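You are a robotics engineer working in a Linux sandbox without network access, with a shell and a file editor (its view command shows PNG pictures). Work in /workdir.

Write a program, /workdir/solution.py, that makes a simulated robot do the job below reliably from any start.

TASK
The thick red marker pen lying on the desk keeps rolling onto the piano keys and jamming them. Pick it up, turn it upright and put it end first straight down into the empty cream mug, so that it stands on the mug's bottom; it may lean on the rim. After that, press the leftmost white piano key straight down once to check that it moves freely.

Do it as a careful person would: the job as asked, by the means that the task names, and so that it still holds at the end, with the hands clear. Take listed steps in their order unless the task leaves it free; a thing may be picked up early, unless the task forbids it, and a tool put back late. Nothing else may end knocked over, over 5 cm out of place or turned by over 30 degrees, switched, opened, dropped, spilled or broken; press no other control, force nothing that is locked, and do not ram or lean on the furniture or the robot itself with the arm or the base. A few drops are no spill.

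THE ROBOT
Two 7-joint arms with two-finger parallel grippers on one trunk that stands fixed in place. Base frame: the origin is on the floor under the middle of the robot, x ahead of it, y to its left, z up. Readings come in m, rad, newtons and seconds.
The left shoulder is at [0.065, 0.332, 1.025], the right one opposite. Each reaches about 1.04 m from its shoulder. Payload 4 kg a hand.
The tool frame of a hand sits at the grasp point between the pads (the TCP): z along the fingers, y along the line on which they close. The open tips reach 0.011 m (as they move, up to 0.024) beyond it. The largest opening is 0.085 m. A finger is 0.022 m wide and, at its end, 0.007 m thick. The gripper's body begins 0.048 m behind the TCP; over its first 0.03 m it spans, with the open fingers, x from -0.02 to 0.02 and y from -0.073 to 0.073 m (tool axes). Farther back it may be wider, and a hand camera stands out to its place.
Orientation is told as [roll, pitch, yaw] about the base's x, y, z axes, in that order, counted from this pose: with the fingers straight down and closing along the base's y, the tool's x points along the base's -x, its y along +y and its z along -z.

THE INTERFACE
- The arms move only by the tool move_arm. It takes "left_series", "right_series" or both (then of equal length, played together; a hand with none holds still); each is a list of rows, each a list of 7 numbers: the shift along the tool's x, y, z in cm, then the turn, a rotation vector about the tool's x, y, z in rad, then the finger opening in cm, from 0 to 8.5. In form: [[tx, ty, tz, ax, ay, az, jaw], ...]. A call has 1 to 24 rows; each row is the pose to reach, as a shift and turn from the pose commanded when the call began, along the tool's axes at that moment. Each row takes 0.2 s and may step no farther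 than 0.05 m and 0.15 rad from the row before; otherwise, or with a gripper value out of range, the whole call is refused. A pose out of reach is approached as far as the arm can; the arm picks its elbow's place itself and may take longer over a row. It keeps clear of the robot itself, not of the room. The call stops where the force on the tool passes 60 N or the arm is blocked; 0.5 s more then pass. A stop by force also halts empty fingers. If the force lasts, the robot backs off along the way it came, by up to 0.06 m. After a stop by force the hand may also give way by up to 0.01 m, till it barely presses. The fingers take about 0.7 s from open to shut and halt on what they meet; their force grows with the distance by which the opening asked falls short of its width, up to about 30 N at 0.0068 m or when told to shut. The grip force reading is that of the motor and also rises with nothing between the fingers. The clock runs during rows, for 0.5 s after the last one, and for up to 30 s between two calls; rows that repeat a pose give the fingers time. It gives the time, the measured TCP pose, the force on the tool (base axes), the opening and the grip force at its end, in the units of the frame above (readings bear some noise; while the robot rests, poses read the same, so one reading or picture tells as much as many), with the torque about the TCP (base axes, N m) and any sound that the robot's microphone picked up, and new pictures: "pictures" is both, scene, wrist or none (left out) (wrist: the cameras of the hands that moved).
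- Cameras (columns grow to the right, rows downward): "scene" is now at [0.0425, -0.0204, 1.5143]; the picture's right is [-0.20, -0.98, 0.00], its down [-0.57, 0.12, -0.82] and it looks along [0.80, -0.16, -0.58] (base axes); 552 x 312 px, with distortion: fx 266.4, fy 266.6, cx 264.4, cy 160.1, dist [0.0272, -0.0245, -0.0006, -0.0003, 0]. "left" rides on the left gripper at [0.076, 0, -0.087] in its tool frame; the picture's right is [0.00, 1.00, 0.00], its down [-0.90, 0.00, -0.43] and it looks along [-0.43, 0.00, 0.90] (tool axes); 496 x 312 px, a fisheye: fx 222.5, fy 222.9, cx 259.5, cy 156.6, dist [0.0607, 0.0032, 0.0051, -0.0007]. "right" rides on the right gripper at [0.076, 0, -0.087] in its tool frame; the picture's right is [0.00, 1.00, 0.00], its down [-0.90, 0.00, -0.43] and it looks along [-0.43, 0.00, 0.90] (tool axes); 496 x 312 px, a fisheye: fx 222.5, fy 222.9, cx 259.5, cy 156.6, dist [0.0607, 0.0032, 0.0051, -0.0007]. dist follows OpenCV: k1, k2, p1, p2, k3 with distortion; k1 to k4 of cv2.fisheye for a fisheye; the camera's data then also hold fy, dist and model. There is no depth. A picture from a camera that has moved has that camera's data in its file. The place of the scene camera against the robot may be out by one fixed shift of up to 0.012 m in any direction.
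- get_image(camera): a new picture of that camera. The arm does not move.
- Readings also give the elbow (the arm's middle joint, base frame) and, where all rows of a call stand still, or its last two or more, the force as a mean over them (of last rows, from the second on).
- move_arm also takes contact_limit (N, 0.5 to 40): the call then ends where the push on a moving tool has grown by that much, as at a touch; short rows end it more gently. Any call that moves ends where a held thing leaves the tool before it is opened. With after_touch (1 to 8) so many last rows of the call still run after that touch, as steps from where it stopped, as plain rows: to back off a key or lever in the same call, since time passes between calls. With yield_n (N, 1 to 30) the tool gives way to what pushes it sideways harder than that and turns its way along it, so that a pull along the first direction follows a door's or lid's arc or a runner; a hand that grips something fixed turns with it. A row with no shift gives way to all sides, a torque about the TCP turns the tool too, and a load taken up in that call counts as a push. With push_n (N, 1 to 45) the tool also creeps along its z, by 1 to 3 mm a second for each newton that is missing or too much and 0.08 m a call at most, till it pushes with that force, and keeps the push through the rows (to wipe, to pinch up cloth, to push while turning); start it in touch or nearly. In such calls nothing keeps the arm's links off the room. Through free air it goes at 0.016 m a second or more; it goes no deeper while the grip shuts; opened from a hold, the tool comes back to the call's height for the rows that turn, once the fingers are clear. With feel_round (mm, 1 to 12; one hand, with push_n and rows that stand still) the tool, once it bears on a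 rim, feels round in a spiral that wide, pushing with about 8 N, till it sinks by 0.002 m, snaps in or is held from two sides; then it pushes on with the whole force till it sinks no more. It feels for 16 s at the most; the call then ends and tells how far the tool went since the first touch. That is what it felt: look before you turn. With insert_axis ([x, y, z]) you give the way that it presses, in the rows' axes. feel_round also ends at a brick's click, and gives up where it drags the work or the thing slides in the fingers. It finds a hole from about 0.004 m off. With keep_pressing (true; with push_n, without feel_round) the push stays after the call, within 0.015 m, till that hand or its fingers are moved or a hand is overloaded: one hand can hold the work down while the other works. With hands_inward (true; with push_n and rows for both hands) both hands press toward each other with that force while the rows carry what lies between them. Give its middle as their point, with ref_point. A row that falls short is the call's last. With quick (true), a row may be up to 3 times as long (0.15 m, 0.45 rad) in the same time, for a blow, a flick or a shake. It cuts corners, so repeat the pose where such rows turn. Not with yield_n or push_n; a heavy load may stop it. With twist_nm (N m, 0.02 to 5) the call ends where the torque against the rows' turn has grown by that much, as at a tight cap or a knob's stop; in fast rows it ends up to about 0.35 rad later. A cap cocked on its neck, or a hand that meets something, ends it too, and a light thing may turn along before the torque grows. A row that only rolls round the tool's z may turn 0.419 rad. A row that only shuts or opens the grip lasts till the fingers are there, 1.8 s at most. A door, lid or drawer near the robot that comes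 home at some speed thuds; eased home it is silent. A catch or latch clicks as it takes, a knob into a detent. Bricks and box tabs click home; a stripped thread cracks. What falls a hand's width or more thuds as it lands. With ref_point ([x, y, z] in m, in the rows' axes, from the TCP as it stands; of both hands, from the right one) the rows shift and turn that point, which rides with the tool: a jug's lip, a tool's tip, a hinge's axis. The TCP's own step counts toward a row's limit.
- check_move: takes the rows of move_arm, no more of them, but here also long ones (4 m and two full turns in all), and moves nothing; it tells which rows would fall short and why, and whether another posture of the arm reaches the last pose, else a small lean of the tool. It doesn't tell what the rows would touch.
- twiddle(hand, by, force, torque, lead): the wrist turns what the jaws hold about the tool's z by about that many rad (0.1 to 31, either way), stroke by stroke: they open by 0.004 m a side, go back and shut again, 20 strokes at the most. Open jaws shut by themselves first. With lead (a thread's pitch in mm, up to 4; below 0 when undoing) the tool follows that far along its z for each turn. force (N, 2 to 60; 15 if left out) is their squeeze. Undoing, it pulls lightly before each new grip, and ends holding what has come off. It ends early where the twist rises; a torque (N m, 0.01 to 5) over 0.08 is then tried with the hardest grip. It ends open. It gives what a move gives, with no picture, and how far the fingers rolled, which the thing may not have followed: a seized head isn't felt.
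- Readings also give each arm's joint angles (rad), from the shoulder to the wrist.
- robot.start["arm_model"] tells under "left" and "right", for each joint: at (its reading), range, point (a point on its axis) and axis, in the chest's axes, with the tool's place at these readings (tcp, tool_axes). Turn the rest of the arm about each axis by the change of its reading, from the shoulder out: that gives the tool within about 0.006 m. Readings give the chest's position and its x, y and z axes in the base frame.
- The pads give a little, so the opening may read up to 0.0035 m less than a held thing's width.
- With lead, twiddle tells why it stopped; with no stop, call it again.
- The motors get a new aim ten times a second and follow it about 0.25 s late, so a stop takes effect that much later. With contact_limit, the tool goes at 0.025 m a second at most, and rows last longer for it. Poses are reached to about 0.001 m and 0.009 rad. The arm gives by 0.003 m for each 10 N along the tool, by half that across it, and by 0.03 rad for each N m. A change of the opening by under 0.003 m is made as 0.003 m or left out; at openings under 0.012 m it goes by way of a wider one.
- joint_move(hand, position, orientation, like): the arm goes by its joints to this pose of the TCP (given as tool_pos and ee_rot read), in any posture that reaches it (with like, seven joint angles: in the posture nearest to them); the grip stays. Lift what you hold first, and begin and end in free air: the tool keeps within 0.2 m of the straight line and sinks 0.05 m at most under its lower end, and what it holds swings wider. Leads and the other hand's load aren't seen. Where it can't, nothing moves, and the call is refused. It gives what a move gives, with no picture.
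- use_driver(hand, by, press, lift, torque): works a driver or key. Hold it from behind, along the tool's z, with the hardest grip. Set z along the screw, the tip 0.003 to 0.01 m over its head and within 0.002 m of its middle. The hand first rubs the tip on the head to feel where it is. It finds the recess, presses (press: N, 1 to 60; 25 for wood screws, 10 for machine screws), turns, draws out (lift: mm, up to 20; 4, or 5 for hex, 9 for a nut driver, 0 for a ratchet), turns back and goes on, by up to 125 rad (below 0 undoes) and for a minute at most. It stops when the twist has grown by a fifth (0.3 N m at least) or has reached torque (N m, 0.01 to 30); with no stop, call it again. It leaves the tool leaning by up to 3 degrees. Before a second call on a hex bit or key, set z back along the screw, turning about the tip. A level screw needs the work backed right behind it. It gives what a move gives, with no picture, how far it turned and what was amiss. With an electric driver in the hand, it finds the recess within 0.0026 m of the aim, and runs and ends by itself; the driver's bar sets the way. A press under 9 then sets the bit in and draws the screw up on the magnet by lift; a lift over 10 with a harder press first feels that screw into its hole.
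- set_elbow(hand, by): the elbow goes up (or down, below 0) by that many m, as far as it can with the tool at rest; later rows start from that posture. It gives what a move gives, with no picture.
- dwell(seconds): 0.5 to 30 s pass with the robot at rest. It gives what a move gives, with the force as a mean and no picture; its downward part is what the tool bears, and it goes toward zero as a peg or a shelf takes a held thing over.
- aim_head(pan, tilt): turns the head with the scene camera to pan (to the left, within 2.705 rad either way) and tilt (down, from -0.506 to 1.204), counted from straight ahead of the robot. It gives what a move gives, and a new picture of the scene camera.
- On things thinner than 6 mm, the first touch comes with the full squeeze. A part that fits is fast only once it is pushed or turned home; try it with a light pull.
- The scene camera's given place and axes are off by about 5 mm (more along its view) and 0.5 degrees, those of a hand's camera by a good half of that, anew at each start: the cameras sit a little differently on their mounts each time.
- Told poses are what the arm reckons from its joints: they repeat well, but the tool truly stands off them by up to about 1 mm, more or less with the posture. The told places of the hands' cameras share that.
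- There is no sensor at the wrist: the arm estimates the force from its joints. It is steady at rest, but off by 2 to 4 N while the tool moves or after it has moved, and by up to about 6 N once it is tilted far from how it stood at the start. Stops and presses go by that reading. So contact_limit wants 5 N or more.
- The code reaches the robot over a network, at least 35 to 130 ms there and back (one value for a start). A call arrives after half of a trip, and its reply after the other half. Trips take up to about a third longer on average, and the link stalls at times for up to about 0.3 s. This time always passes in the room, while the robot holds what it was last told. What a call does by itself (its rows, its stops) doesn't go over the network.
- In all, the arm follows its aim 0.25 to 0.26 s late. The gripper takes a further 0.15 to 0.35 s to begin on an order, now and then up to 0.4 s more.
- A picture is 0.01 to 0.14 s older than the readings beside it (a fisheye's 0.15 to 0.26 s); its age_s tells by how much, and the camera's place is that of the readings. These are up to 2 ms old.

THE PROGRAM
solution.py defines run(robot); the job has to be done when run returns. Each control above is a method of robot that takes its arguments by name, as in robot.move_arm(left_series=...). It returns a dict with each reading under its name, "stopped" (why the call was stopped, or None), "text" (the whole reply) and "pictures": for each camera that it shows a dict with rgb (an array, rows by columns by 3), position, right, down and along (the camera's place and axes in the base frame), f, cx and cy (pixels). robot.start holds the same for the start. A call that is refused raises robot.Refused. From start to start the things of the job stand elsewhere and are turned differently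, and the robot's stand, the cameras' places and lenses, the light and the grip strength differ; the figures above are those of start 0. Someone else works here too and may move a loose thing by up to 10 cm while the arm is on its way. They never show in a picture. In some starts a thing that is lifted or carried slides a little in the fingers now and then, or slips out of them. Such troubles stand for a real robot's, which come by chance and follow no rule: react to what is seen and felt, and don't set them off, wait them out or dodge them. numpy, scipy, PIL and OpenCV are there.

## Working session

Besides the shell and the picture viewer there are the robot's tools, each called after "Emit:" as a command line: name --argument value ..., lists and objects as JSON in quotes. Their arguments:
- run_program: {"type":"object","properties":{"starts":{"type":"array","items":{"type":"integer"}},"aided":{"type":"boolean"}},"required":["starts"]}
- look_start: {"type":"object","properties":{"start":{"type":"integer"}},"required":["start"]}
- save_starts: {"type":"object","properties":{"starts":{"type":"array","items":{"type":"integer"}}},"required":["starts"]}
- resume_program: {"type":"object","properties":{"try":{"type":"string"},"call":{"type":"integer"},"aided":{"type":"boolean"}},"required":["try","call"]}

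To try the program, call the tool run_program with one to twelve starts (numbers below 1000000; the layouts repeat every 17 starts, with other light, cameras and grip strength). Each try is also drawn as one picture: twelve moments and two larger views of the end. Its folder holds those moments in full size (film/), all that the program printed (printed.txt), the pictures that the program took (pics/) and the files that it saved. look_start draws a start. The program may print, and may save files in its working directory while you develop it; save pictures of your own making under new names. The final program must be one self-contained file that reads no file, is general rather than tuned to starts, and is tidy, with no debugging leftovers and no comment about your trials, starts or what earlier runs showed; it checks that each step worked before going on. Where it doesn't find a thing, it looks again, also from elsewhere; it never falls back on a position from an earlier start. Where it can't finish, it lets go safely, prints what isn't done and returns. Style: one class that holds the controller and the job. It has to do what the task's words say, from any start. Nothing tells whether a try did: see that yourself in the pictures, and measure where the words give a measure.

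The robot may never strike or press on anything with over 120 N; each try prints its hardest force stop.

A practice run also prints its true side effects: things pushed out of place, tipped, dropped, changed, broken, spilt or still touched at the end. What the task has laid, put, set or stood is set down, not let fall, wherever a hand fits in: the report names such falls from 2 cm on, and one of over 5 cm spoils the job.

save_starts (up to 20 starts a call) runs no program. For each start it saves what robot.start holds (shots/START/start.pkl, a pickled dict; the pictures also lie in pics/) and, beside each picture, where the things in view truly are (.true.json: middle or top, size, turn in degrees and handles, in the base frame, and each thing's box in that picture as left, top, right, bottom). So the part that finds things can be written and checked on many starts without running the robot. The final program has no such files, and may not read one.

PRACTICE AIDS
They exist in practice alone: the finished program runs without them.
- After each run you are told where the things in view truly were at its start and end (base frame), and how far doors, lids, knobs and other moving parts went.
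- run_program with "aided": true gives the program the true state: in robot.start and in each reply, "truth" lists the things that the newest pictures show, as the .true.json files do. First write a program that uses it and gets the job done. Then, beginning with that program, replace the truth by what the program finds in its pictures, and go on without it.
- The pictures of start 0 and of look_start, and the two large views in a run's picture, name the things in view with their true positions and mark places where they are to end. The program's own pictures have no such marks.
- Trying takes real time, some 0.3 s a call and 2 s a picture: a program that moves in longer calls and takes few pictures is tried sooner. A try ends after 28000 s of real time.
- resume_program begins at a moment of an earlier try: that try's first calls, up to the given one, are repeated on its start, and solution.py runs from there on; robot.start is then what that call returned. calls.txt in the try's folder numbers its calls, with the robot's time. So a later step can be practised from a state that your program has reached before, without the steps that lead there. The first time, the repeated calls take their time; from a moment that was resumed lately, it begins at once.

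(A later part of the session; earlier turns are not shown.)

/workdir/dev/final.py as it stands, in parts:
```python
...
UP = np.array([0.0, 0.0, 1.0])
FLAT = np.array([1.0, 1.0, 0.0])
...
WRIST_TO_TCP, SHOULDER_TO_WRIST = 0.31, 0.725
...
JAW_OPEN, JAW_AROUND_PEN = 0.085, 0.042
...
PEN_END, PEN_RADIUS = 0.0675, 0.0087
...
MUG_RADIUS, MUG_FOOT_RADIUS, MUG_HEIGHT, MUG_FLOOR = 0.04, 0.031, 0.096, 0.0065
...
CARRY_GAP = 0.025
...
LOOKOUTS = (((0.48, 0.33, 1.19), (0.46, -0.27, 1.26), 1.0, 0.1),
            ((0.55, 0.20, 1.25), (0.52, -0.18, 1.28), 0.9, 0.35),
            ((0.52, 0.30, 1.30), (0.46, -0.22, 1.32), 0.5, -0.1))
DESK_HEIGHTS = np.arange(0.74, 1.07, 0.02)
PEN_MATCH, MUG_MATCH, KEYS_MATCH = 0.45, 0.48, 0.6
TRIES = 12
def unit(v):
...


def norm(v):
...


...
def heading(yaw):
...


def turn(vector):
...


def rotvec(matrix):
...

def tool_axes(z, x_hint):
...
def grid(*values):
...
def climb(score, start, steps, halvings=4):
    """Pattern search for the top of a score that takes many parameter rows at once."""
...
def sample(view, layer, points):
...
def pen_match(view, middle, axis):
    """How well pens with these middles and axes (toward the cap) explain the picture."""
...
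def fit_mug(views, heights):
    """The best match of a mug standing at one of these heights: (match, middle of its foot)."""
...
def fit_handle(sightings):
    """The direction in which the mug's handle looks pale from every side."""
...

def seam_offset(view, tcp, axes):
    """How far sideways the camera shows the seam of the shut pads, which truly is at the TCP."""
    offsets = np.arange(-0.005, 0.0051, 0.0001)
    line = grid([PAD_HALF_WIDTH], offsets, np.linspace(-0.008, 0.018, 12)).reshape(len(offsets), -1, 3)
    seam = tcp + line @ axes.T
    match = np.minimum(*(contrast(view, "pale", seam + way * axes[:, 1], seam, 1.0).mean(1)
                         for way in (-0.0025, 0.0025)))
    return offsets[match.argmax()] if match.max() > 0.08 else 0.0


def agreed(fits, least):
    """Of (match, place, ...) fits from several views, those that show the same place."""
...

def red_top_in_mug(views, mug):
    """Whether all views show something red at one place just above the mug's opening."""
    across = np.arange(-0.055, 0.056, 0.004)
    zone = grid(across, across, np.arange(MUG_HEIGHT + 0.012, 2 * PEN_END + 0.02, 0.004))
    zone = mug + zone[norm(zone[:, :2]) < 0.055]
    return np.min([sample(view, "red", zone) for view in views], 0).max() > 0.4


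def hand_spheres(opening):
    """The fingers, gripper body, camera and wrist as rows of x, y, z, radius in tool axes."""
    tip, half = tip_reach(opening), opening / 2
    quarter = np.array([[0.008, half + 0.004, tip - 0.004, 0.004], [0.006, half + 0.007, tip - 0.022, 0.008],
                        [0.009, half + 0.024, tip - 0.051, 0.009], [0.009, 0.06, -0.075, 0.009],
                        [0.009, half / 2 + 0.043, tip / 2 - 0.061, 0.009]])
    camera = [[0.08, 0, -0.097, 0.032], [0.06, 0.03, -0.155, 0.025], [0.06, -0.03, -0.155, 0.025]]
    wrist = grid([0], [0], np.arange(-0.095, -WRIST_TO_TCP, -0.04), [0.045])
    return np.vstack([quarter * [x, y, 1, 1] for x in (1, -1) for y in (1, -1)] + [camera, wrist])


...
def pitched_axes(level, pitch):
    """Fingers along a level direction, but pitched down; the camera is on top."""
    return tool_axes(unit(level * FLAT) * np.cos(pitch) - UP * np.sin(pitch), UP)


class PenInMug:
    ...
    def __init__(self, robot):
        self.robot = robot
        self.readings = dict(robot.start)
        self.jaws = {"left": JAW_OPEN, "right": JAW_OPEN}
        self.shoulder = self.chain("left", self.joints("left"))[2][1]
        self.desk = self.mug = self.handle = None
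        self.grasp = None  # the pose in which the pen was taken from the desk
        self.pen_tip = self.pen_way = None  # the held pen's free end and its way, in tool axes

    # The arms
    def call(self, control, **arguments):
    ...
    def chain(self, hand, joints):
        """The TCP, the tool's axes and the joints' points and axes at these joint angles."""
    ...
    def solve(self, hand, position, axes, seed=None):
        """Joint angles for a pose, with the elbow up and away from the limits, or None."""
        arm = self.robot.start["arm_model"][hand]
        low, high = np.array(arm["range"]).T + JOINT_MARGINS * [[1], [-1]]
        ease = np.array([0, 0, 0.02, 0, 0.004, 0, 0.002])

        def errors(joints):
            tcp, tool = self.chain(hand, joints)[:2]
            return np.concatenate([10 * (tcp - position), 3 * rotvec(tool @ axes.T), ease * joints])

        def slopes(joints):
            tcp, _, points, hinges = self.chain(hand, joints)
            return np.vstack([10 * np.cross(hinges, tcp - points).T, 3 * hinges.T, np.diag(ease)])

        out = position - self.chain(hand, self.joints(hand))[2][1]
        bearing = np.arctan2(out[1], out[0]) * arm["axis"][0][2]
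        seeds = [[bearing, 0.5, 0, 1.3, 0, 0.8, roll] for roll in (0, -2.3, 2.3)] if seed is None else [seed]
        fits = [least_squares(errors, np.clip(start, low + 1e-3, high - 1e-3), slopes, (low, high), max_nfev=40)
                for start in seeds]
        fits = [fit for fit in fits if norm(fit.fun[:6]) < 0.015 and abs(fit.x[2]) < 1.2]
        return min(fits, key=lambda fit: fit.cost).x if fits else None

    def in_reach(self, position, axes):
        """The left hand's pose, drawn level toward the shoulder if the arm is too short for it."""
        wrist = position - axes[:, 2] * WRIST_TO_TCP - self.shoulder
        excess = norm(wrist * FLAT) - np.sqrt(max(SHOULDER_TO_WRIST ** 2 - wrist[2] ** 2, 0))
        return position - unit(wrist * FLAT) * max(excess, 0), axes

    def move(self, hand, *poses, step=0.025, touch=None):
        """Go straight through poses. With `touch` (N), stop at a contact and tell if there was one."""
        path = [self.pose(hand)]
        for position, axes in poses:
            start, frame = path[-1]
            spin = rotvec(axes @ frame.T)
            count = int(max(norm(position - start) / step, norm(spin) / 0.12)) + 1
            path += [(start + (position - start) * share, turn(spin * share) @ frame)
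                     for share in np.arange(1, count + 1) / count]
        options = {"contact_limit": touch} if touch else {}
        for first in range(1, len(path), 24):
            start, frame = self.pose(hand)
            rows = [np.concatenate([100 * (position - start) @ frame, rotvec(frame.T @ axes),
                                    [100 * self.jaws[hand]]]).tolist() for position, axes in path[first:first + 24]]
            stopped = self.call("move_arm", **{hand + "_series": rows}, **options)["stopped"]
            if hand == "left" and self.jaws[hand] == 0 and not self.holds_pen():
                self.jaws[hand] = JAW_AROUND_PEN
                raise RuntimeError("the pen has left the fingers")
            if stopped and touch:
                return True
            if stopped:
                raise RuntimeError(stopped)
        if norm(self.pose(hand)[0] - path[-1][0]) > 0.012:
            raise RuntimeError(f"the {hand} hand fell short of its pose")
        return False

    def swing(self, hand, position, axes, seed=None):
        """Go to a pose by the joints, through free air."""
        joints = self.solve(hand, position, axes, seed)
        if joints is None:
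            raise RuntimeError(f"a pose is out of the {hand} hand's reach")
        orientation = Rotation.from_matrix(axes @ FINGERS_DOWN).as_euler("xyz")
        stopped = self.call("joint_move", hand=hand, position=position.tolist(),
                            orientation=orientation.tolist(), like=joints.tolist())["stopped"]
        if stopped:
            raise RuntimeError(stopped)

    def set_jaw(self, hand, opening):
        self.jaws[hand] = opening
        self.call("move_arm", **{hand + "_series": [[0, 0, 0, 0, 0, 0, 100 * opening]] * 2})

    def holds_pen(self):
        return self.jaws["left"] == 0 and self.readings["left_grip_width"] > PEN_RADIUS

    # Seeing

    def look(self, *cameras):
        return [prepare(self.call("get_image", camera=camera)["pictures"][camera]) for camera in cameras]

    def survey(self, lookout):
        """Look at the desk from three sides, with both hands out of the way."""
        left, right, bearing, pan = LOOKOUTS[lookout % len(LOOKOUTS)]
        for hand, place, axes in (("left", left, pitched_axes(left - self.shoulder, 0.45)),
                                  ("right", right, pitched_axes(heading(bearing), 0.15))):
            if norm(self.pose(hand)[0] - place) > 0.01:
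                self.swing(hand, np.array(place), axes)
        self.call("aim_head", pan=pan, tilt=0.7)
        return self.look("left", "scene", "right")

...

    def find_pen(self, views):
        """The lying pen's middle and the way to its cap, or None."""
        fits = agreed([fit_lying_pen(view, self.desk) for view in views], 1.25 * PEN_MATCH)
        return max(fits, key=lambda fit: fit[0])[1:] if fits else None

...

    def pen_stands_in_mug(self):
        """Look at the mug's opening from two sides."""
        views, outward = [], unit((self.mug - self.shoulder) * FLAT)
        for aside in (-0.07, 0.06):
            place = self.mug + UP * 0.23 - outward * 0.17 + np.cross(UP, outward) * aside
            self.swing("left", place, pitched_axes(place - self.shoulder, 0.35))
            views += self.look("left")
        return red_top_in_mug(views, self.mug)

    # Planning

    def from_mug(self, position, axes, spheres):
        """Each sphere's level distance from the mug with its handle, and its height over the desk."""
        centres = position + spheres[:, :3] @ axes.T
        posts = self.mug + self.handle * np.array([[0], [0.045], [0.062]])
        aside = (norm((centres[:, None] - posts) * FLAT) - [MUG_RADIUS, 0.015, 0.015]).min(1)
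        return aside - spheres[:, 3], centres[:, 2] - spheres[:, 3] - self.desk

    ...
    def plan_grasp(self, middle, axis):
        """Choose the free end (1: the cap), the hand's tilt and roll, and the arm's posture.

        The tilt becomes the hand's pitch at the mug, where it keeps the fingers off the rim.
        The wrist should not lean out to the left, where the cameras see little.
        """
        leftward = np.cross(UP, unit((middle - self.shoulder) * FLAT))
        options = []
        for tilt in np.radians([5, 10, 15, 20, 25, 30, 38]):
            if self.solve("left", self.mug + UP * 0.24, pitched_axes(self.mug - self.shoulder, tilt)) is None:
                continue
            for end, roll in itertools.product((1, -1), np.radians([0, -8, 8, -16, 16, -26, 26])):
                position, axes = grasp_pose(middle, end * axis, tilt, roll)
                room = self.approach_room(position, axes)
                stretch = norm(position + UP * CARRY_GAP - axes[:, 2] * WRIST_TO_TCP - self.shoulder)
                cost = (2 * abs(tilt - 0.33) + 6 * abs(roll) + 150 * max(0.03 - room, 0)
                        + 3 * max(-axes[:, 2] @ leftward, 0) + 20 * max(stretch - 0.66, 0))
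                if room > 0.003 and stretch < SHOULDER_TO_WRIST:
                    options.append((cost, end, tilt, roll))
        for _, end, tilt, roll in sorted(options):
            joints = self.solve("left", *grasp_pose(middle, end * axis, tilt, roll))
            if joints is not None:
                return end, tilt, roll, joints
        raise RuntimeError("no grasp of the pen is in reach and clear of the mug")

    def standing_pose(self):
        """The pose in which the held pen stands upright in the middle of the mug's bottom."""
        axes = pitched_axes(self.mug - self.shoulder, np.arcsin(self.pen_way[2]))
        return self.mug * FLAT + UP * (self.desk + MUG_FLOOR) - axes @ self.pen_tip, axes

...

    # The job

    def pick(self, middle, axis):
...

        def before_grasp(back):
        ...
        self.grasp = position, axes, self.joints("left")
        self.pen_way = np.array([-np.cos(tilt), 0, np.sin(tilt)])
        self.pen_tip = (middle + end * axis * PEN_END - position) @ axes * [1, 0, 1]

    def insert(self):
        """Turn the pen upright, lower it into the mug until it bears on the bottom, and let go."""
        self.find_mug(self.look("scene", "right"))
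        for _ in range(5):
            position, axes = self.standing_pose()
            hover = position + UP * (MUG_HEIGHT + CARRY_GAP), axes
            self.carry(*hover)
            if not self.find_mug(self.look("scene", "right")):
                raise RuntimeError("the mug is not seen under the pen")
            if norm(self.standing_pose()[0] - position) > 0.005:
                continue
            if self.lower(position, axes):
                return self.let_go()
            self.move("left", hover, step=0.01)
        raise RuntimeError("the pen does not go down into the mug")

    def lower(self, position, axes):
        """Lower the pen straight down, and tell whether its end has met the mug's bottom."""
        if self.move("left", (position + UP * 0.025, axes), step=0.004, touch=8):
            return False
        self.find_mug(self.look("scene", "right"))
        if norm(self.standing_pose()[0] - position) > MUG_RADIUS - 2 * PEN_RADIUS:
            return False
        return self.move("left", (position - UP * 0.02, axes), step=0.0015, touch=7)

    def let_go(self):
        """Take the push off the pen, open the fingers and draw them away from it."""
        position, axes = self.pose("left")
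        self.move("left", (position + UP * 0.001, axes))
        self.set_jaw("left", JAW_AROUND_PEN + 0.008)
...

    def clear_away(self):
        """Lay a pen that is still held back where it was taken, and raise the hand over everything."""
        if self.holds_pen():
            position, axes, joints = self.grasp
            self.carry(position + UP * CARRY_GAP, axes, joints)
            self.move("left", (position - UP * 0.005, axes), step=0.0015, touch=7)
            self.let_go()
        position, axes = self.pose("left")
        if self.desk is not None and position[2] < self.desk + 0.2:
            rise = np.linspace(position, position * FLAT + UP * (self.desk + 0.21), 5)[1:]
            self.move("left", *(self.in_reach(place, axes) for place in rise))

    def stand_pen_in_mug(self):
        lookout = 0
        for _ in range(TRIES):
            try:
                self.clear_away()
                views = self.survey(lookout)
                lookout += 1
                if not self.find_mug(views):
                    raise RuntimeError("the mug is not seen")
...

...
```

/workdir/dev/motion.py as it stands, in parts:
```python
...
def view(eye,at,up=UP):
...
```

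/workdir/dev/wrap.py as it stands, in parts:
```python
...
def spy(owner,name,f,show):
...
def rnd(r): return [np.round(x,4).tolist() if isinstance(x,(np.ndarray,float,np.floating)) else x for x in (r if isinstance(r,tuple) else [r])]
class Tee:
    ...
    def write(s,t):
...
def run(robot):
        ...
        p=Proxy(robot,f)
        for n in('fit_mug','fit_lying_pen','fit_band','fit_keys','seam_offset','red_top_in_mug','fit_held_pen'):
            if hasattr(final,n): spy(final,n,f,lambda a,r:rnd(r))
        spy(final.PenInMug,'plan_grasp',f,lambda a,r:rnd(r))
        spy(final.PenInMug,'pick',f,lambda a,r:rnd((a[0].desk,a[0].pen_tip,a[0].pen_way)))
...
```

View /workdir/pics/z.png

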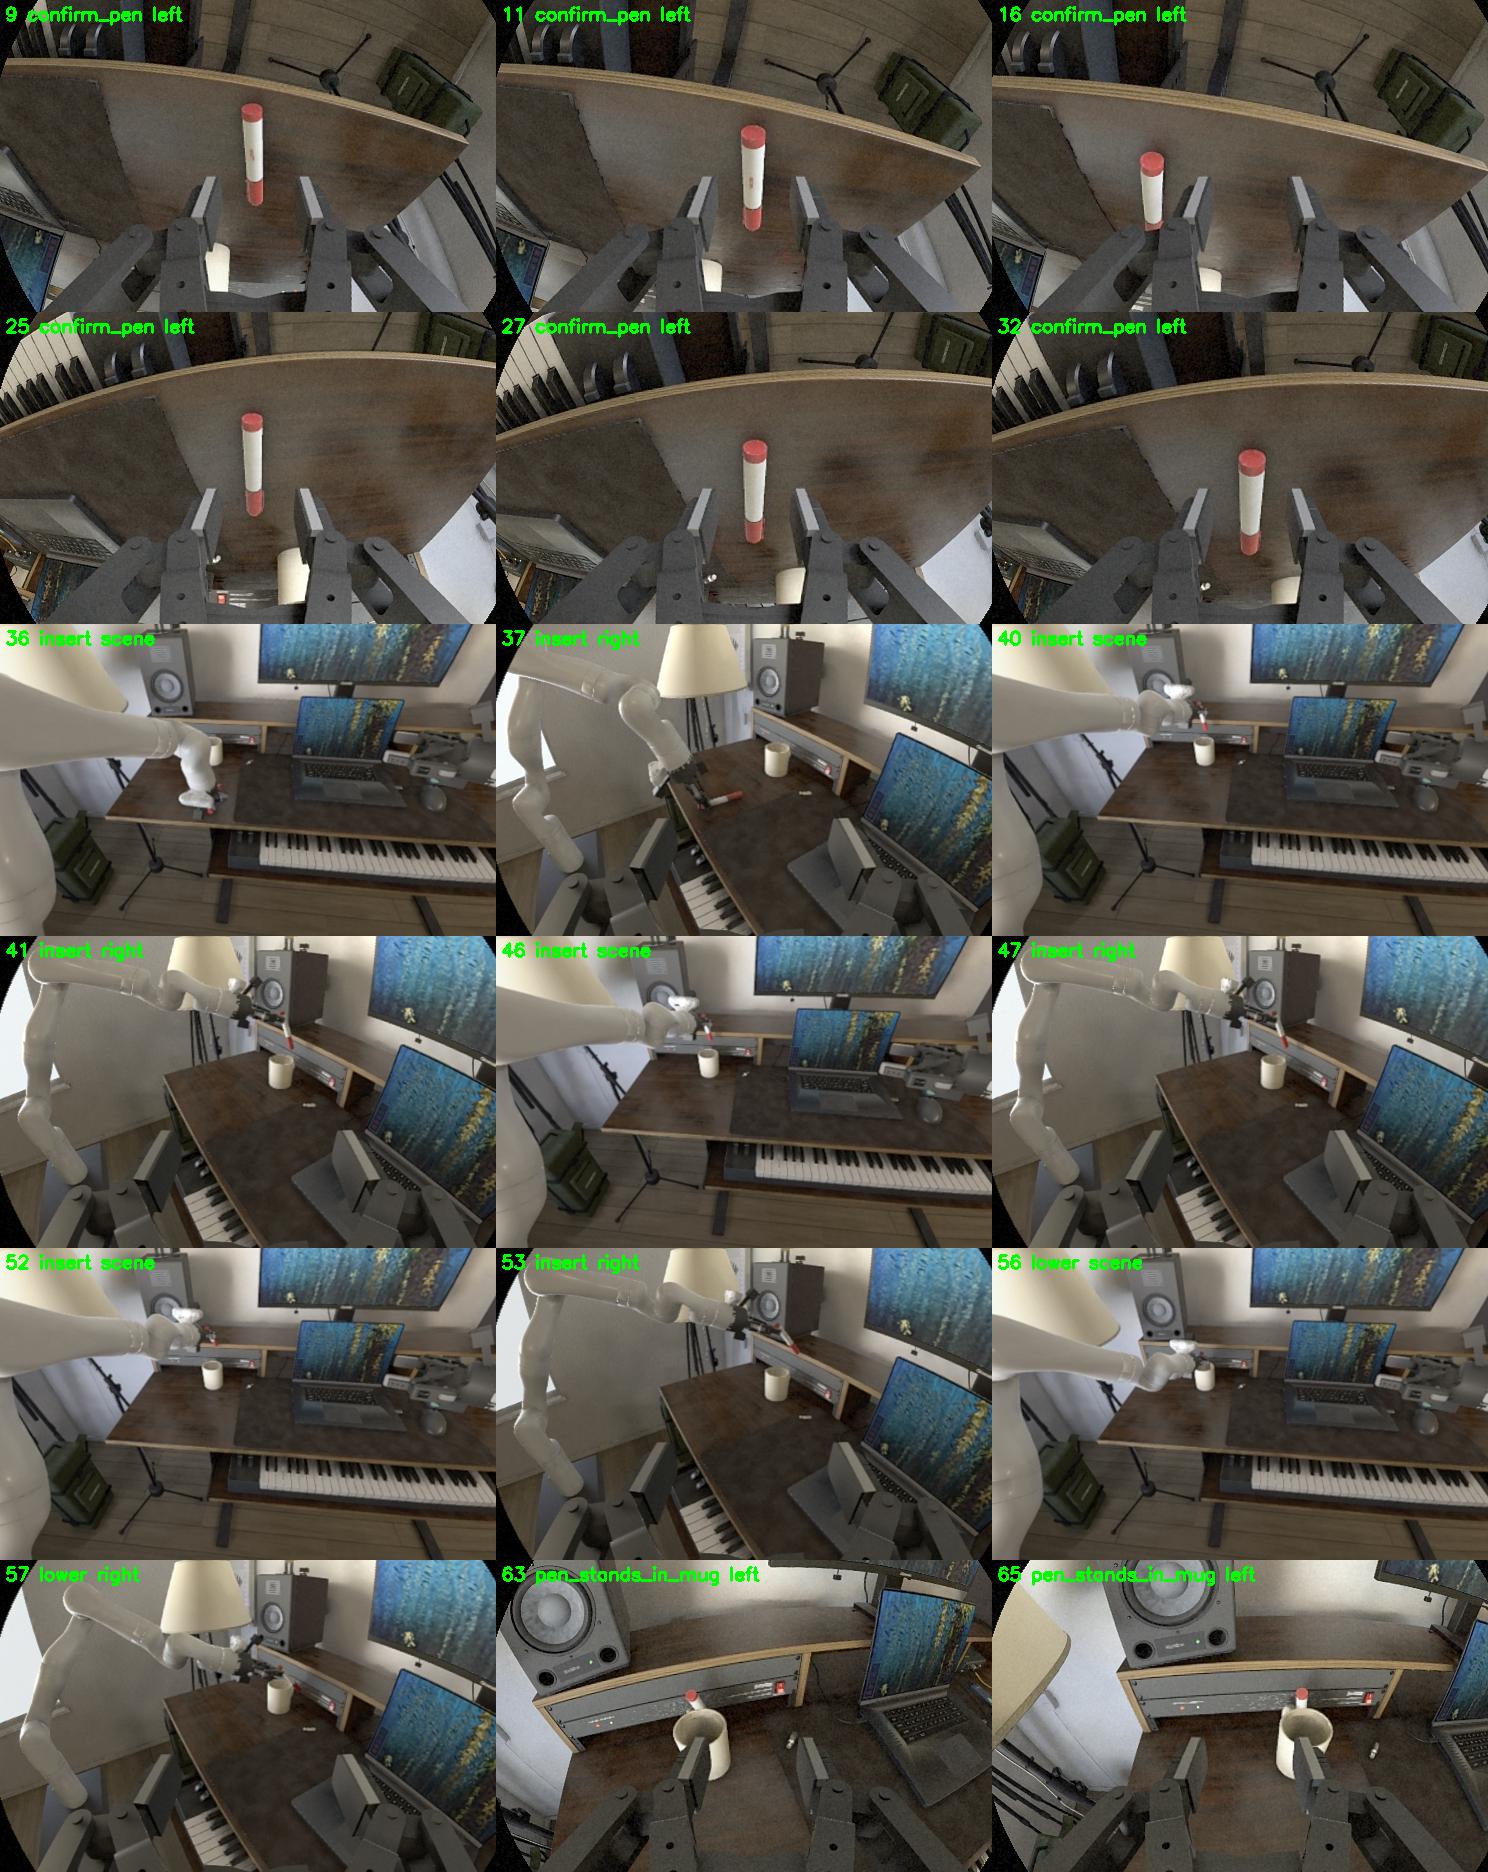

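```bash
cd /workdir/dev; cat > ed.py <<'E'
class Ed:
    def __init__(s,p='/workdir/dev/final.py'): s.p=p; s.s=open(p).read()
    def rep(s,a,b,n=1):
        assert s.s.count(a)==n,(s.s.count(a),a); s.s=s.s.replace(a,b)
    def cut(s,a,b,new):
        i=s.s.index(a); j=s.s.index(b,i+1); s.s=s.s[:i]+new+s.s[j:]
    def save(s): open(s.p,'w').write(s.s)
E
python - <<'E'
from ed import Ed
e=Ed()
e.rep('def seam_offset','''def fit_held_pen(view, tcp, axes, end):
    """The pen between the pads, seen from the side: (match, free end, way to it), in tool axes."""
    def poses(rows):
        slide, depth, pitch = rows.T
        way = np.column_stack([-np.cos(pitch), 0 * pitch, np.sin(pitch)])
        return UP * depth[:, None] + way * slide[:, None], way

    def score(rows):
        middle, way = poses(rows)
        return pen_match(view, tcp + middle @ axes.T, end * way @ axes.T)

    rows = grid(np.arange(0.015, 0.07, 0.003), np.arange(0.008, 0.03, 0.003), np.arange(-0.3, 1.6, 0.03))
    fits = [climb(score, rows[i], [0.002, 0.002, 0.02]) for i in np.argsort(-score(rows))[:4]]
    row, match = max(fits, key=lambda fit: fit[1])
    (middle,), (way,) = poses(row[None])
    return match, middle + way * PEN_END, way


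def seam_offset''')
e.cut('def red_top_in_mug','def hand_spheres','''def red_in_mug(views, mug):
    """Whether all views show something red at one place in the mug or right over its opening."""
    across = np.arange(-0.024, 0.025, 0.003)
    zone = grid(across, across, np.arange(MUG_FLOOR, MUG_FLOOR + 2 * PEN_END + 0.01, 0.004))
    zone = mug + zone[norm(zone[:, :2]) < 0.025]
    return np.min([sample(view, "red", zone) for view in views], 0).max() > 0.4


''')
e.rep('''        self.shoulder = self.chain("left", self.joints("left"))[2][1]
''','''        self.shoulders = {hand: self.chain(hand, self.joints(hand))[2][1] for hand in self.jaws}
''')
e.rep('''        self.pen_tip = self.pen_way = None  # the held pen's free end and its way, in tool axes
''','''        self.pen_end = None  # the held pen's free end: 1 for the cap, -1 for the tail
        self.pen_tip = self.pen_way = None  # that end's place and the way it points, in tool axes
''')
e.rep('out = position - self.chain(hand, self.joints(hand))[2][1]','out = position - self.shoulders[hand]')
e.cut('    def in_reach','    def move','''    def outward(self, position):
        """The level direction from the left shoulder to a place."""
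        return unit((position - self.shoulders["left"]) * FLAT)

    def in_reach(self, position, axes, hand="left"):
        """A pose, drawn level toward the shoulder if the arm is too short for it."""
        wrist = position - axes[:, 2] * WRIST_TO_TCP - self.shoulders[hand]
        excess = norm(wrist * FLAT) - np.sqrt(max(SHOULDER_TO_WRIST ** 2 - wrist[2] ** 2, 0))
        return position - unit(wrist * FLAT) * max(excess, 0), axes

''')
e.rep('''        """Go to a pose by the joints, through free air."""
''','''        """Go to a pose by the joints, through free air."""
        if norm(self.pose(hand)[0] - position) < 0.005 and norm(rotvec(self.pose(hand)[1] @ axes.T)) < 0.03:
            return
''')
e.cut('    def survey','    def find_pen','''    def right_to_lookout(self, lookout=0):
        _, place, bearing, _ = LOOKOUTS[lookout]
        self.swing("right", np.array(place), pitched_axes(heading(bearing), 0.15))

    def survey(self, lookout):
        """Look at the desk from three sides, with both hands out of the way."""
        place, _, _, pan = LOOKOUTS[lookout]
        self.swing("left", np.array(place), pitched_axes(self.outward(place), 0.45))
        self.right_to_lookout(lookout)
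        self.call("aim_head", pan=pan, tilt=0.7)
        return self.look("left", "scene", "right")

    def find_mug(self, views):
        """Update the mug's place, and tell whether it was seen. The first sight tells the desk's height."""
        if self.desk is None:
            match, foot = fit_mug(views, DESK_HEIGHTS)
            if match < MUG_MATCH:
                return False
            self.desk = foot[2]
        fits = agreed([(*fit_mug([view], [self.desk]), view) for view in views], 1.25 * MUG_MATCH)
        if fits:
            weights = [(match / norm(foot - view["eye"])) ** 2 for match, foot, view in fits]
            self.mug = np.average([foot for _, foot, _ in fits], 0, weights)
            self.handle = fit_handle([(view, foot) for _, foot, view in fits])
        return bool(fits)

''')
e.cut('    def pen_stands_in_mug','    # Planning','''    def watch_pen_and_mug(self):
        """Measure, from the side, where the mug is and how the pen sits in the fingers."""
        for bearing in (1.0, 0.75, 1.25):
            level = heading(bearing)
            self.swing("right", *self.in_reach(self.mug + UP * 0.37 - level * 0.24, pitched_axes(level, 0.4), "right"))
            side, scene = self.look("right", "scene")
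            self.check_grip()
            match, tip, way = fit_held_pen(side, *self.pose("left"), self.pen_end)
            if self.find_mug([side, scene]) and match > HELD_MATCH:
                self.pen_tip, self.pen_way = tip, way
                return
        raise RuntimeError("the held pen and the mug are not seen together")

    def pen_stands_in_mug(self):
        """Look down into the mug from two sides."""
        views, outward = [], self.outward(self.mug)
        for aside in (-0.045, 0.045):
            place = self.mug + UP * 0.23 - outward * 0.045 + np.cross(UP, outward) * aside
            self.swing("left", *self.in_reach(place, pitched_axes(self.outward(place), 0.55)))
            views += self.look("left")
        return red_in_mug(views, self.mug)

''')
e.rep('''            if hand == "left" and self.jaws[hand] == 0 and not self.holds_pen():
                self.jaws[hand] = JAW_AROUND_PEN
                raise RuntimeError("the pen has left the fingers")
''','''            self.check_grip()
''')
e.rep('''    # Seeing
''','''    def check_grip(self):
        if self.jaws["left"] == 0 and not self.holds_pen():
            self.jaws["left"] = JAW_AROUND_PEN
            raise RuntimeError("the pen has left the fingers")

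    # Seeing
''')
e.rep('PEN_MATCH, MUG_MATCH, KEYS_MATCH = 0.45, 0.48, 0.6','PEN_MATCH, HELD_MATCH, MUG_MATCH, KEYS_MATCH = 0.45, 0.4, 0.48, 0.6')
e.rep('leftward = np.cross(UP, unit((middle - self.shoulder) * FLAT))','leftward = np.cross(UP, self.outward(middle))')
e.rep('pitched_axes(self.mug - self.shoulder, tilt)','pitched_axes(self.outward(self.mug), tilt)')
e.rep('WRIST_TO_TCP - self.shoulder)','WRIST_TO_TCP - self.shoulders["left"])')
e.rep('tool_axes(unit(level * FLAT) * np.cos(pitch)','tool_axes(level * np.cos(pitch)')
e.cut('    def standing_pose','    # The job','''    def over_mug(self):
        """The pose in which the held pen hangs upright just over the middle of the mug."""
        for lean in (0, 0.05, 0.1):
            axes = pitched_axes(self.outward(self.mug), np.arcsin(self.pen_way[2]) - lean)
            position = self.mug + UP * (MUG_HEIGHT + CARRY_GAP) - axes @ self.pen_tip
            if self.solve("left", position, axes) is not None:
                return position, axes
        raise RuntimeError("the pen sits so in the fingers that it cannot be held upright over the mug")

    def carry(self, position, axes, seed=None):
        """Bring the pen to a pose or just over it, low over the desk and over the mug where that is near.

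        The hand turns as its joints would take it, so that none of them meets a limit. Room is
        left at the mug for a pen that sags in the fingers.
        """
        start, now = self.pose("left")[0], self.joints("left")
        joints = self.solve("left", position, axes, seed)
        if joints is None:
            raise RuntimeError("the pen cannot be brought there")
        pen = self.pen_tip - self.pen_way * np.linspace(PEN_RADIUS, 2 * PEN_END - PEN_RADIUS, 8)[:, None]
        spheres = np.vstack([hand_spheres(2 * PEN_RADIUS), np.insert(pen, 3, PEN_RADIUS, 1)])
        sagged = np.vstack([np.insert(pen @ turn([0, sag, 0]).T, 3, PEN_RADIUS, 1) for sag in (0.25, 0.5, 0.75)])
        gap = max(CARRY_GAP, min(self.from_mug(*pose, spheres)[1].min()
                                 for pose in (self.pose("left"), (position, axes))))
        count = int(max(norm(position - start) / 0.008, np.abs(joints - now).sum() / 0.1)) + 2
        shares = np.linspace(0, 1, count)
        places = start + (position - start) * shares[:, None]
        frames = [self.chain("left", now + (joints - now) * share)[1] for share in shares[:-1]] + [axes]
        for place, frame in zip(places, frames):
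            aside, height = self.from_mug(place, frame, np.vstack([spheres, sagged]))
            place[2] += np.max(MUG_HEIGHT + CARRY_GAP - height, where=aside < CARRY_GAP,
                               initial=gap - height[:len(spheres)].min())
        rows_apart = np.abs(np.subtract.outer(range(count), range(count)))
        places[:, 2] = (places[:, 2] - 0.015 * rows_apart).max(1)
        self.move("left", *map(self.in_reach, places, frames), step=0.02)

''')
e.rep('''        self.pen_way = np.array([-np.cos(tilt), 0, np.sin(tilt)])
''','''        self.pen_end, self.pen_way = end, np.array([-np.cos(tilt), 0, np.sin(tilt)])
''')
e.cut('    def insert','    def let_go','''    def insert(self):
        """Turn the pen upright, lower it into the mug until it bears on the bottom, and let go."""
        self.find_mug(self.look("scene", "right"))
        for _ in range(6):
            self.carry(*self.over_mug())
            self.watch_pen_and_mug()
            position, axes = self.pose("left")
            if norm(self.tip_from_bottom() * FLAT) < 0.008 and axes[2] @ self.pen_way < -np.cos(0.14):
                if self.lower():
                    return self.let_go()
                self.move("left", (position, axes), step=0.01)
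        raise RuntimeError("the pen does not go down into the mug")

    def tip_from_bottom(self):
        position, axes = self.pose("left")
        return position + axes @ self.pen_tip - self.mug - UP * MUG_FLOOR

    def lower(self):
        """Lower the pen straight down, and tell whether its end has met the mug's bottom."""
        position, axes = self.pose("left")
        bottom = position - UP * self.tip_from_bottom()[2]
        if self.move("left", (bottom + UP * 0.025, axes), step=0.004, touch=8):
            return False
        self.find_mug(self.look("right", "scene"))
        if norm(self.tip_from_bottom() * FLAT) > MUG_RADIUS - 2 * PEN_RADIUS:
            return False
        return self.move("left", (bottom - UP * 0.02, axes), step=0.0015, touch=7)

''')
e.cut('    def clear_away','    def stand_pen_in_mug','''    def clear_away(self):
        """Lay a pen that is still held back where it was taken, and raise the hand over everything."""
        self.right_to_lookout()
        if self.holds_pen():
            position, axes, joints = self.grasp
            self.carry(position, axes, joints)
            self.move("left", (position - UP * 0.005, axes), step=0.0015, touch=7)
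            self.let_go()
        position, axes = self.pose("left")
        if position[2] < self.desk + 0.2:
            rise = np.linspace(position, position * FLAT + UP * (self.desk + 0.21), 5)[1:]
            self.move("left", *(self.in_reach(place, axes) for place in rise))
        self.set_jaw("left", JAW_OPEN)

''')
e.rep('''                self.clear_away()
                views = self.survey(lookout)
                lookout += 1
''','''                if self.desk is not None:
                    self.clear_away()
                views = self.survey(lookout)
                lookout = (lookout + 1) % len(LOOKOUTS)
''')
e.save()
w=Ed('/workdir/dev/wrap.py'); w.rep("'red_top_in_mug','fit_held_pen'","'red_in_mug'")
w.rep("        spy(final.PenInMug,'plan_grasp'","""        def held(a,r):
            t=p.T.get('marker pen'); m=r[1]-r[2]*final.PEN_END
            return 'match %.2f pitch %.1f end %d'%(r[0],np.degrees(np.arcsin(r[2][2])),a[3]),rnd(r[1]),'middle err mm (tool)',np.round(1e3*(m-a[2].T@(t['centre']-a[1])),1).tolist() if t else ''
        spy(final,'fit_held_pen',f,held)
        spy(final.PenInMug,'plan_grasp'""")
w.save()
E
python -c "import final"
```

```text
(no output)
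```

Emit:
run_program --starts '[7,9,10]' --aided true

```text
start 7: the program ran to its end; ended at 202 s after 98 calls; force stops 0; side effects: none; picture: runs/007_start7/film.png
truly, at the start (base frame, m): marker pen middle [0.583, 0.23, 0.939], turned 13.0 degrees; mug middle [0.87, 0.198, 0.977], turned 12.0 degrees; bottom c piano key middle [0.474, -0.032, 0.869], turned to -0.0 degrees (shut 0.0, open 4.0); bottom d piano key middle [0.474, -0.057, 0.869], turned to -0.0 degrees (shut 0.0, open 4.0); bottom e piano key middle [0.474, -0.083, 0.869], turned to -0.0 degrees (shut 0.0, open 4.0); bottom f piano key middle [0.473, -0.102, 0.869], turned to -0.0 degrees (shut 0.0, open 4.0); bottom c sharp piano key middle [0.51, -0.043, 0.878], turned to -0.0 degrees (shut 0.0, open 4.0); bottom d sharp piano key middle [0.51, -0.071, 0.878], turned to -0.0 degrees (shut 0.0, open 4.0); bottom g piano key middle [0.472, -0.127, 0.869], turned to -0.0 degrees (shut 0.0, open 4.0); bottom f sharp piano key middle [0.51, -0.113, 0.878], turned to -0.0 degrees (shut 0.0, open 4.0); modulation wheel middle [0.498, 0.011, 0.874], turned to 0.0 degrees (shut 0.0, open 40.0); bottom a piano key middle [0.472, -0.152, 0.869], turned to -0.0 degrees (shut 0.0, open 4.0); bottom g sharp piano key middle [0.51, -0.139, 0.878], turned to -0.0 degrees (shut 0.0, open 4.0); pitch wheel middle [0.498, 0.046, 0.874], turned to 0.0 degrees (shut 0.0, open 40.0); bottom b piano key middle [0.473, -0.177, 0.869], turned to -0.0 degrees (shut 0.0, open 4.0); bottom a sharp piano key middle [0.51, -0.166, 0.878], turned to -0.0 degrees (shut 0.0, open 4.0)
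truly, at the end (base frame, m): marker pen middle [0.857, 0.201, 1.004], turned -13.0 degrees; mug middle [0.87, 0.198, 0.977], turned 12.0 degrees; bottom c piano key middle [0.474, -0.032, 0.869], turned to -0.0 degrees (shut 0.0, open 4.0); bottom c sharp piano key middle [0.51, -0.043, 0.878], turned to -0.0 degrees (shut 0.0, open 4.0); bottom d piano key middle [0.474, -0.057, 0.869], turned to -0.0 degrees (shut 0.0, open 4.0); bottom d sharp piano key middle [0.51, -0.071, 0.878], turned to -0.0 degrees (shut 0.0, open 4.0); modulation wheel middle [0.498, 0.011, 0.874], turned to 0.0 degrees (shut 0.0, open 40.0); bottom e piano key middle [0.474, -0.083, 0.869], turned to -0.0 degrees (shut 0.0, open 4.0); bottom f piano key middle [0.473, -0.102, 0.869], turned to -0.0 degrees (shut 0.0, open 4.0); bottom f sharp piano key middle [0.51, -0.113, 0.878], turned to -0.0 degrees (shut 0.0, open 4.0); pitch wheel middle [0.498, 0.046, 0.874], turned to 0.0 degrees (shut 0.0, open 40.0); bottom g piano key middle [0.473, -0.127, 0.869], turned to -0.0 degrees (shut 0.0, open 4.0); bottom g sharp piano key middle [0.51, -0.139, 0.878], turned to -0.0 degrees (shut 0.0, open 4.0); bottom a piano key middle [0.472, -0.152, 0.869], turned to -0.0 degrees (shut 0.0, open 4.0); bottom a sharp piano key middle [0.51, -0.166, 0.878], turned to -0.0 degrees (shut 0.0, open 4.0); bottom b piano key middle [0.473, -0.177, 0.869], turned to -0.0 degrees (shut 0.0, open 4.0)
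truly, parts that move: bottom c piano key turns from 0 (shut) to 4 (open) degrees: -0 at the start, -0 to 3.7 on the way, -0 at the end; bottom d piano key turns from 0 (shut) to 4 (open) degrees: -0 at the start, -0 to -0 on the way, -0 at the end; bottom e piano key turns from 0 (shut) to 4 (open) degrees: -0 at the start, -0 to -0 on the way, -0 at the end; bottom f piano key turns from 0 (shut) to 4 (open) degrees: -0 at the start, -0 to -0 on the way, -0 at the end; bottom c sharp piano key turns from 0 (shut) to 4 (open) degrees: -0 at the start, -0 to -0 on the way, -0 at the end; bottom d sharp piano key turns from 0 (shut) to 4 (open) degrees: -0 at the start, -0 to -0 on the way, -0 at the end; bottom g piano key turns from 0 (shut) to 4 (open) degrees: -0 at the start, -0 to -0 on the way, -0 at the end; bottom f sharp piano key turns from 0 (shut) to 4 (open) degrees: -0 at the start, -0 to -0 on the way, -0 at the end
Starting on the pen again: the pen does not lie where it was seen.
Starting on the pen again: the pen has left the fingers.
Done: the pen stands in the mug, and the leftmost key moves freely.

start 9: the program ran to its end; ended at 123 s after 58 calls; force stops 0; side effects: none; picture: runs/007_start9/film.png
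truly, at the start (base frame, m): marker pen middle [0.646, 0.107, 0.939], turned -41.0 degrees; mug middle [0.858, 0.181, 0.977], turned 81.0 degrees; bottom c piano key middle [0.474, -0.082, 0.869], turned to -0.0 degrees (shut 0.0, open 4.0); bottom f piano key middle [0.473, -0.152, 0.869], turned to -0.0 degrees (shut 0.0, open 4.0); bottom e piano key middle [0.474, -0.133, 0.869], turned to -0.0 degrees (shut 0.0, open 4.0); bottom d piano key middle [0.474, -0.107, 0.869], turned to -0.0 degrees (shut 0.0, open 4.0); bottom g piano key middle [0.472, -0.177, 0.869], turned to -0.0 degrees (shut 0.0, open 4.0); bottom a piano key middle [0.472, -0.202, 0.869], turned to -0.0 degrees (shut 0.0, open 4.0); bottom d sharp piano key middle [0.51, -0.121, 0.878], turned to -0.0 degrees (shut 0.0, open 4.0); bottom f sharp piano key middle [0.51, -0.163, 0.878], turned to -0.0 degrees (shut 0.0, open 4.0); bottom c sharp piano key middle [0.51, -0.093, 0.878], turned to -0.0 degrees (shut 0.0, open 4.0); bottom g sharp piano key middle [0.51, -0.189, 0.878], turned to -0.0 degrees (shut 0.0, open 4.0); bottom b piano key middle [0.473, -0.227, 0.869], turned to -0.0 degrees (shut 0.0, open 4.0); bottom a sharp piano key middle [0.51, -0.216, 0.878], turned to -0.0 degrees (shut 0.0, open 4.0); low c piano key middle [0.474, -0.246, 0.869], turned to -0.0 degrees (shut 0.0, open 4.0); modulation wheel middle [0.498, -0.039, 0.874], turned to 0.0 degrees (shut 0.0, open 40.0)
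truly, at the end (base frame, m): marker pen middle [0.859, 0.161, 1.004], turned -17.0 degrees; mug middle [0.858, 0.18, 0.977], turned 81.0 degrees; bottom c piano key middle [0.474, -0.082, 0.869], turned to -0.0 degrees (shut 0.0, open 4.0); bottom c sharp piano key middle [0.51, -0.093, 0.878], turned to -0.0 degrees (shut 0.0, open 4.0); bottom d piano key middle [0.474, -0.107, 0.869], turned to -0.0 degrees (shut 0.0, open 4.0); bottom d sharp piano key middle [0.51, -0.121, 0.878], turned to -0.0 degrees (shut 0.0, open 4.0); modulation wheel middle [0.498, -0.039, 0.874], turned to 0.0 degrees (shut 0.0, open 40.0); bottom e piano key middle [0.474, -0.133, 0.869], turned to -0.0 degrees (shut 0.0, open 4.0); bottom f piano key middle [0.473, -0.152, 0.869], turned to -0.0 degrees (shut 0.0, open 4.0); bottom f sharp piano key middle [0.51, -0.163, 0.878], turned to -0.0 degrees (shut 0.0, open 4.0); pitch wheel middle [0.498, -0.004, 0.874], turned to 0.0 degrees (shut 0.0, open 40.0); bottom g piano key middle [0.472, -0.177, 0.869], turned to -0.0 degrees (shut 0.0, open 4.0); bottom g sharp piano key middle [0.51, -0.189, 0.878], turned to -0.0 degrees (shut 0.0, open 4.0); bottom a piano key middle [0.472, -0.202, 0.869], turned to -0.0 degrees (shut 0.0, open 4.0); bottom a sharp piano key middle [0.51, -0.216, 0.878], turned to -0.0 degrees (shut 0.0, open 4.0); bottom b piano key middle [0.473, -0.227, 0.869], turned to -0.0 degrees (shut 0.0, open 4.0)
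truly, parts that move: bottom c piano key turns from 0 (shut) to 4 (open) degrees: -0 at the start, -0 to 3.7 on the way, -0 at the end; bottom f piano key turns from 0 (shut) to 4 (open) degrees: -0 at the start, -0 to -0 on the way, -0 at the end; bottom e piano key turns from 0 (shut) to 4 (open) degrees: -0 at the start, -0 to -0 on the way, -0 at the end; bottom d piano key turns from 0 (shut) to 4 (open) degrees: -0 at the start, -0 to -0 on the way, -0 at the end; bottom g piano key turns from 0 (shut) to 4 (open) degrees: -0 at the start, -0 to -0 on the way, -0 at the end; bottom a piano key turns from 0 (shut) to 4 (open) degrees: -0 at the start, -0 to -0 on the way, -0 at the end; bottom d sharp piano key turns from 0 (shut) to 4 (open) degrees: -0 at the start, -0 to -0 on the way, -0 at the end; bottom f sharp piano key turns from 0 (shut) to 4 (open) degrees: -0 at the start, -0 to -0 on the way, -0 at the end
Done: the pen stands in the mug, and the leftmost key moves freely.

start 10: the program ran to its end; ended at 172 s after 83 calls; force stops 0; side effects: none; picture: runs/007_start10/film.png
truly, at the start (base frame, m): marker pen middle [0.649, 0.189, 0.939], turned -175.0 degrees; mug middle [0.795, 0.191, 0.977], turned -121.0 degrees; bottom c piano key middle [0.524, -0.032, 0.869], turned to -0.0 degrees (shut 0.0, open 4.0); bottom f piano key middle [0.523, -0.102, 0.869], turned to -0.0 degrees (shut 0.0, open 4.0); bottom e piano key middle [0.524, -0.083, 0.869], turned to -0.0 degrees (shut 0.0, open 4.0); bottom d piano key middle [0.524, -0.057, 0.869], turned to -0.0 degrees (shut 0.0, open 4.0); bottom g piano key middle [0.522, -0.127, 0.869], turned to -0.0 degrees (shut 0.0, open 4.0); bottom a piano key middle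 [0.522, -0.152, 0.869], turned to -0.0 degrees (shut 0.0, open 4.0); bottom d sharp piano key middle [0.56, -0.071, 0.878], turned to -0.0 degrees (shut 0.0, open 4.0); bottom f sharp piano key middle [0.56, -0.113, 0.878], turned to -0.0 degrees (shut 0.0, open 4.0); bottom c sharp piano key middle [0.56, -0.043, 0.878], turned to -0.0 degrees (shut 0.0, open 4.0); bottom b piano key middle [0.523, -0.177, 0.869], turned to -0.0 degrees (shut 0.0, open 4.0); bottom g sharp piano key middle [0.56, -0.139, 0.878], turned to -0.0 degrees (shut 0.0, open 4.0); low c piano key middle [0.524, -0.196, 0.869], turned to -0.0 degrees (shut 0.0, open 4.0); bottom a sharp piano key middle [0.56, -0.166, 0.878], turned to -0.0 degrees (shut 0.0, open 4.0); modulation wheel middle [0.548, 0.011, 0.874], turned to 0.0 degrees (shut 0.0, open 40.0)
truly, at the end (base frame, m): marker pen middle [0.804, 0.203, 1.004], turned -6.0 degrees; mug middle [0.795, 0.19, 0.977], turned -121.0 degrees; bottom c piano key middle [0.524, -0.032, 0.869], turned to -0.0 degrees (shut 0.0, open 4.0); bottom c sharp piano key middle [0.56, -0.043, 0.878], turned to -0.0 degrees (shut 0.0, open 4.0); bottom d piano key middle [0.524, -0.057, 0.869], turned to -0.0 degrees (shut 0.0, open 4.0); bottom d sharp piano key middle [0.56, -0.071, 0.878], turned to -0.0 degrees (shut 0.0, open 4.0); modulation wheel middle [0.548, 0.011, 0.874], turned to 0.0 degrees (shut 0.0, open 40.0); bottom e piano key middle [0.524, -0.083, 0.869], turned to -0.0 degrees (shut 0.0, open 4.0); bottom f piano key middle [0.523, -0.102, 0.869], turned to -0.0 degrees (shut 0.0, open 4.0); bottom f sharp piano key middle [0.56, -0.113, 0.878], turned to -0.0 degrees (shut 0.0, open 4.0); pitch wheel middle [0.548, 0.046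, 0.874], turned to 0.0 degrees (shut 0.0, open 40.0); bottom g piano key middle [0.523, -0.127, 0.869], turned to -0.0 degrees (shut 0.0, open 4.0); bottom g sharp piano key middle [0.56, -0.139, 0.878], turned to -0.0 degrees (shut 0.0, open 4.0); bottom a piano key middle [0.523, -0.152, 0.869], turned to -0.0 degrees (shut 0.0, open 4.0); bottom a sharp piano key middle [0.56, -0.166, 0.878], turned to -0.0 degrees (shut 0.0, open 4.0); bottom b piano key middle [0.523, -0.177, 0.869], turned to -0.0 degrees (shut 0.0, open 4.0)
truly, parts that move: bottom c piano key turns from 0 (shut) to 4 (open) degrees: -0 at the start, -0 to 3.7 on the way, -0 at the end; bottom f piano key turns from 0 (shut) to 4 (open) degrees: -0 at the start, -0 to -0 on the way, -0 at the end; bottom e piano key turns from 0 (shut) to 4 (open) degrees: -0 at the start, -0 to -0 on the way, -0 at the end; bottom d piano key turns from 0 (shut) to 4 (open) degrees: -0 at the start, -0 to -0 on the way, -0 at the end; bottom g piano key turns from 0 (shut) to 4 (open) degrees: -0 at the start, -0 to -0 on the way, -0 at the end; bottom a piano key turns from 0 (shut) to 4 (open) degrees: -0 at the start, -0 to -0 on the way, -0 at the end; bottom d sharp piano key turns from 0 (shut) to 4 (open) degrees: -0 at the start, -0 to -0 on the way, -0 at the end; bottom f sharp piano key turns from 0 (shut) to 4 (open) degrees: -0 at the start, -0 to -0 on the way, -0 at the end
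Starting on the pen again: the pen does not lie where it was seen.
Done: the pen stands in the mug, and the leftmost key moves freely.
```

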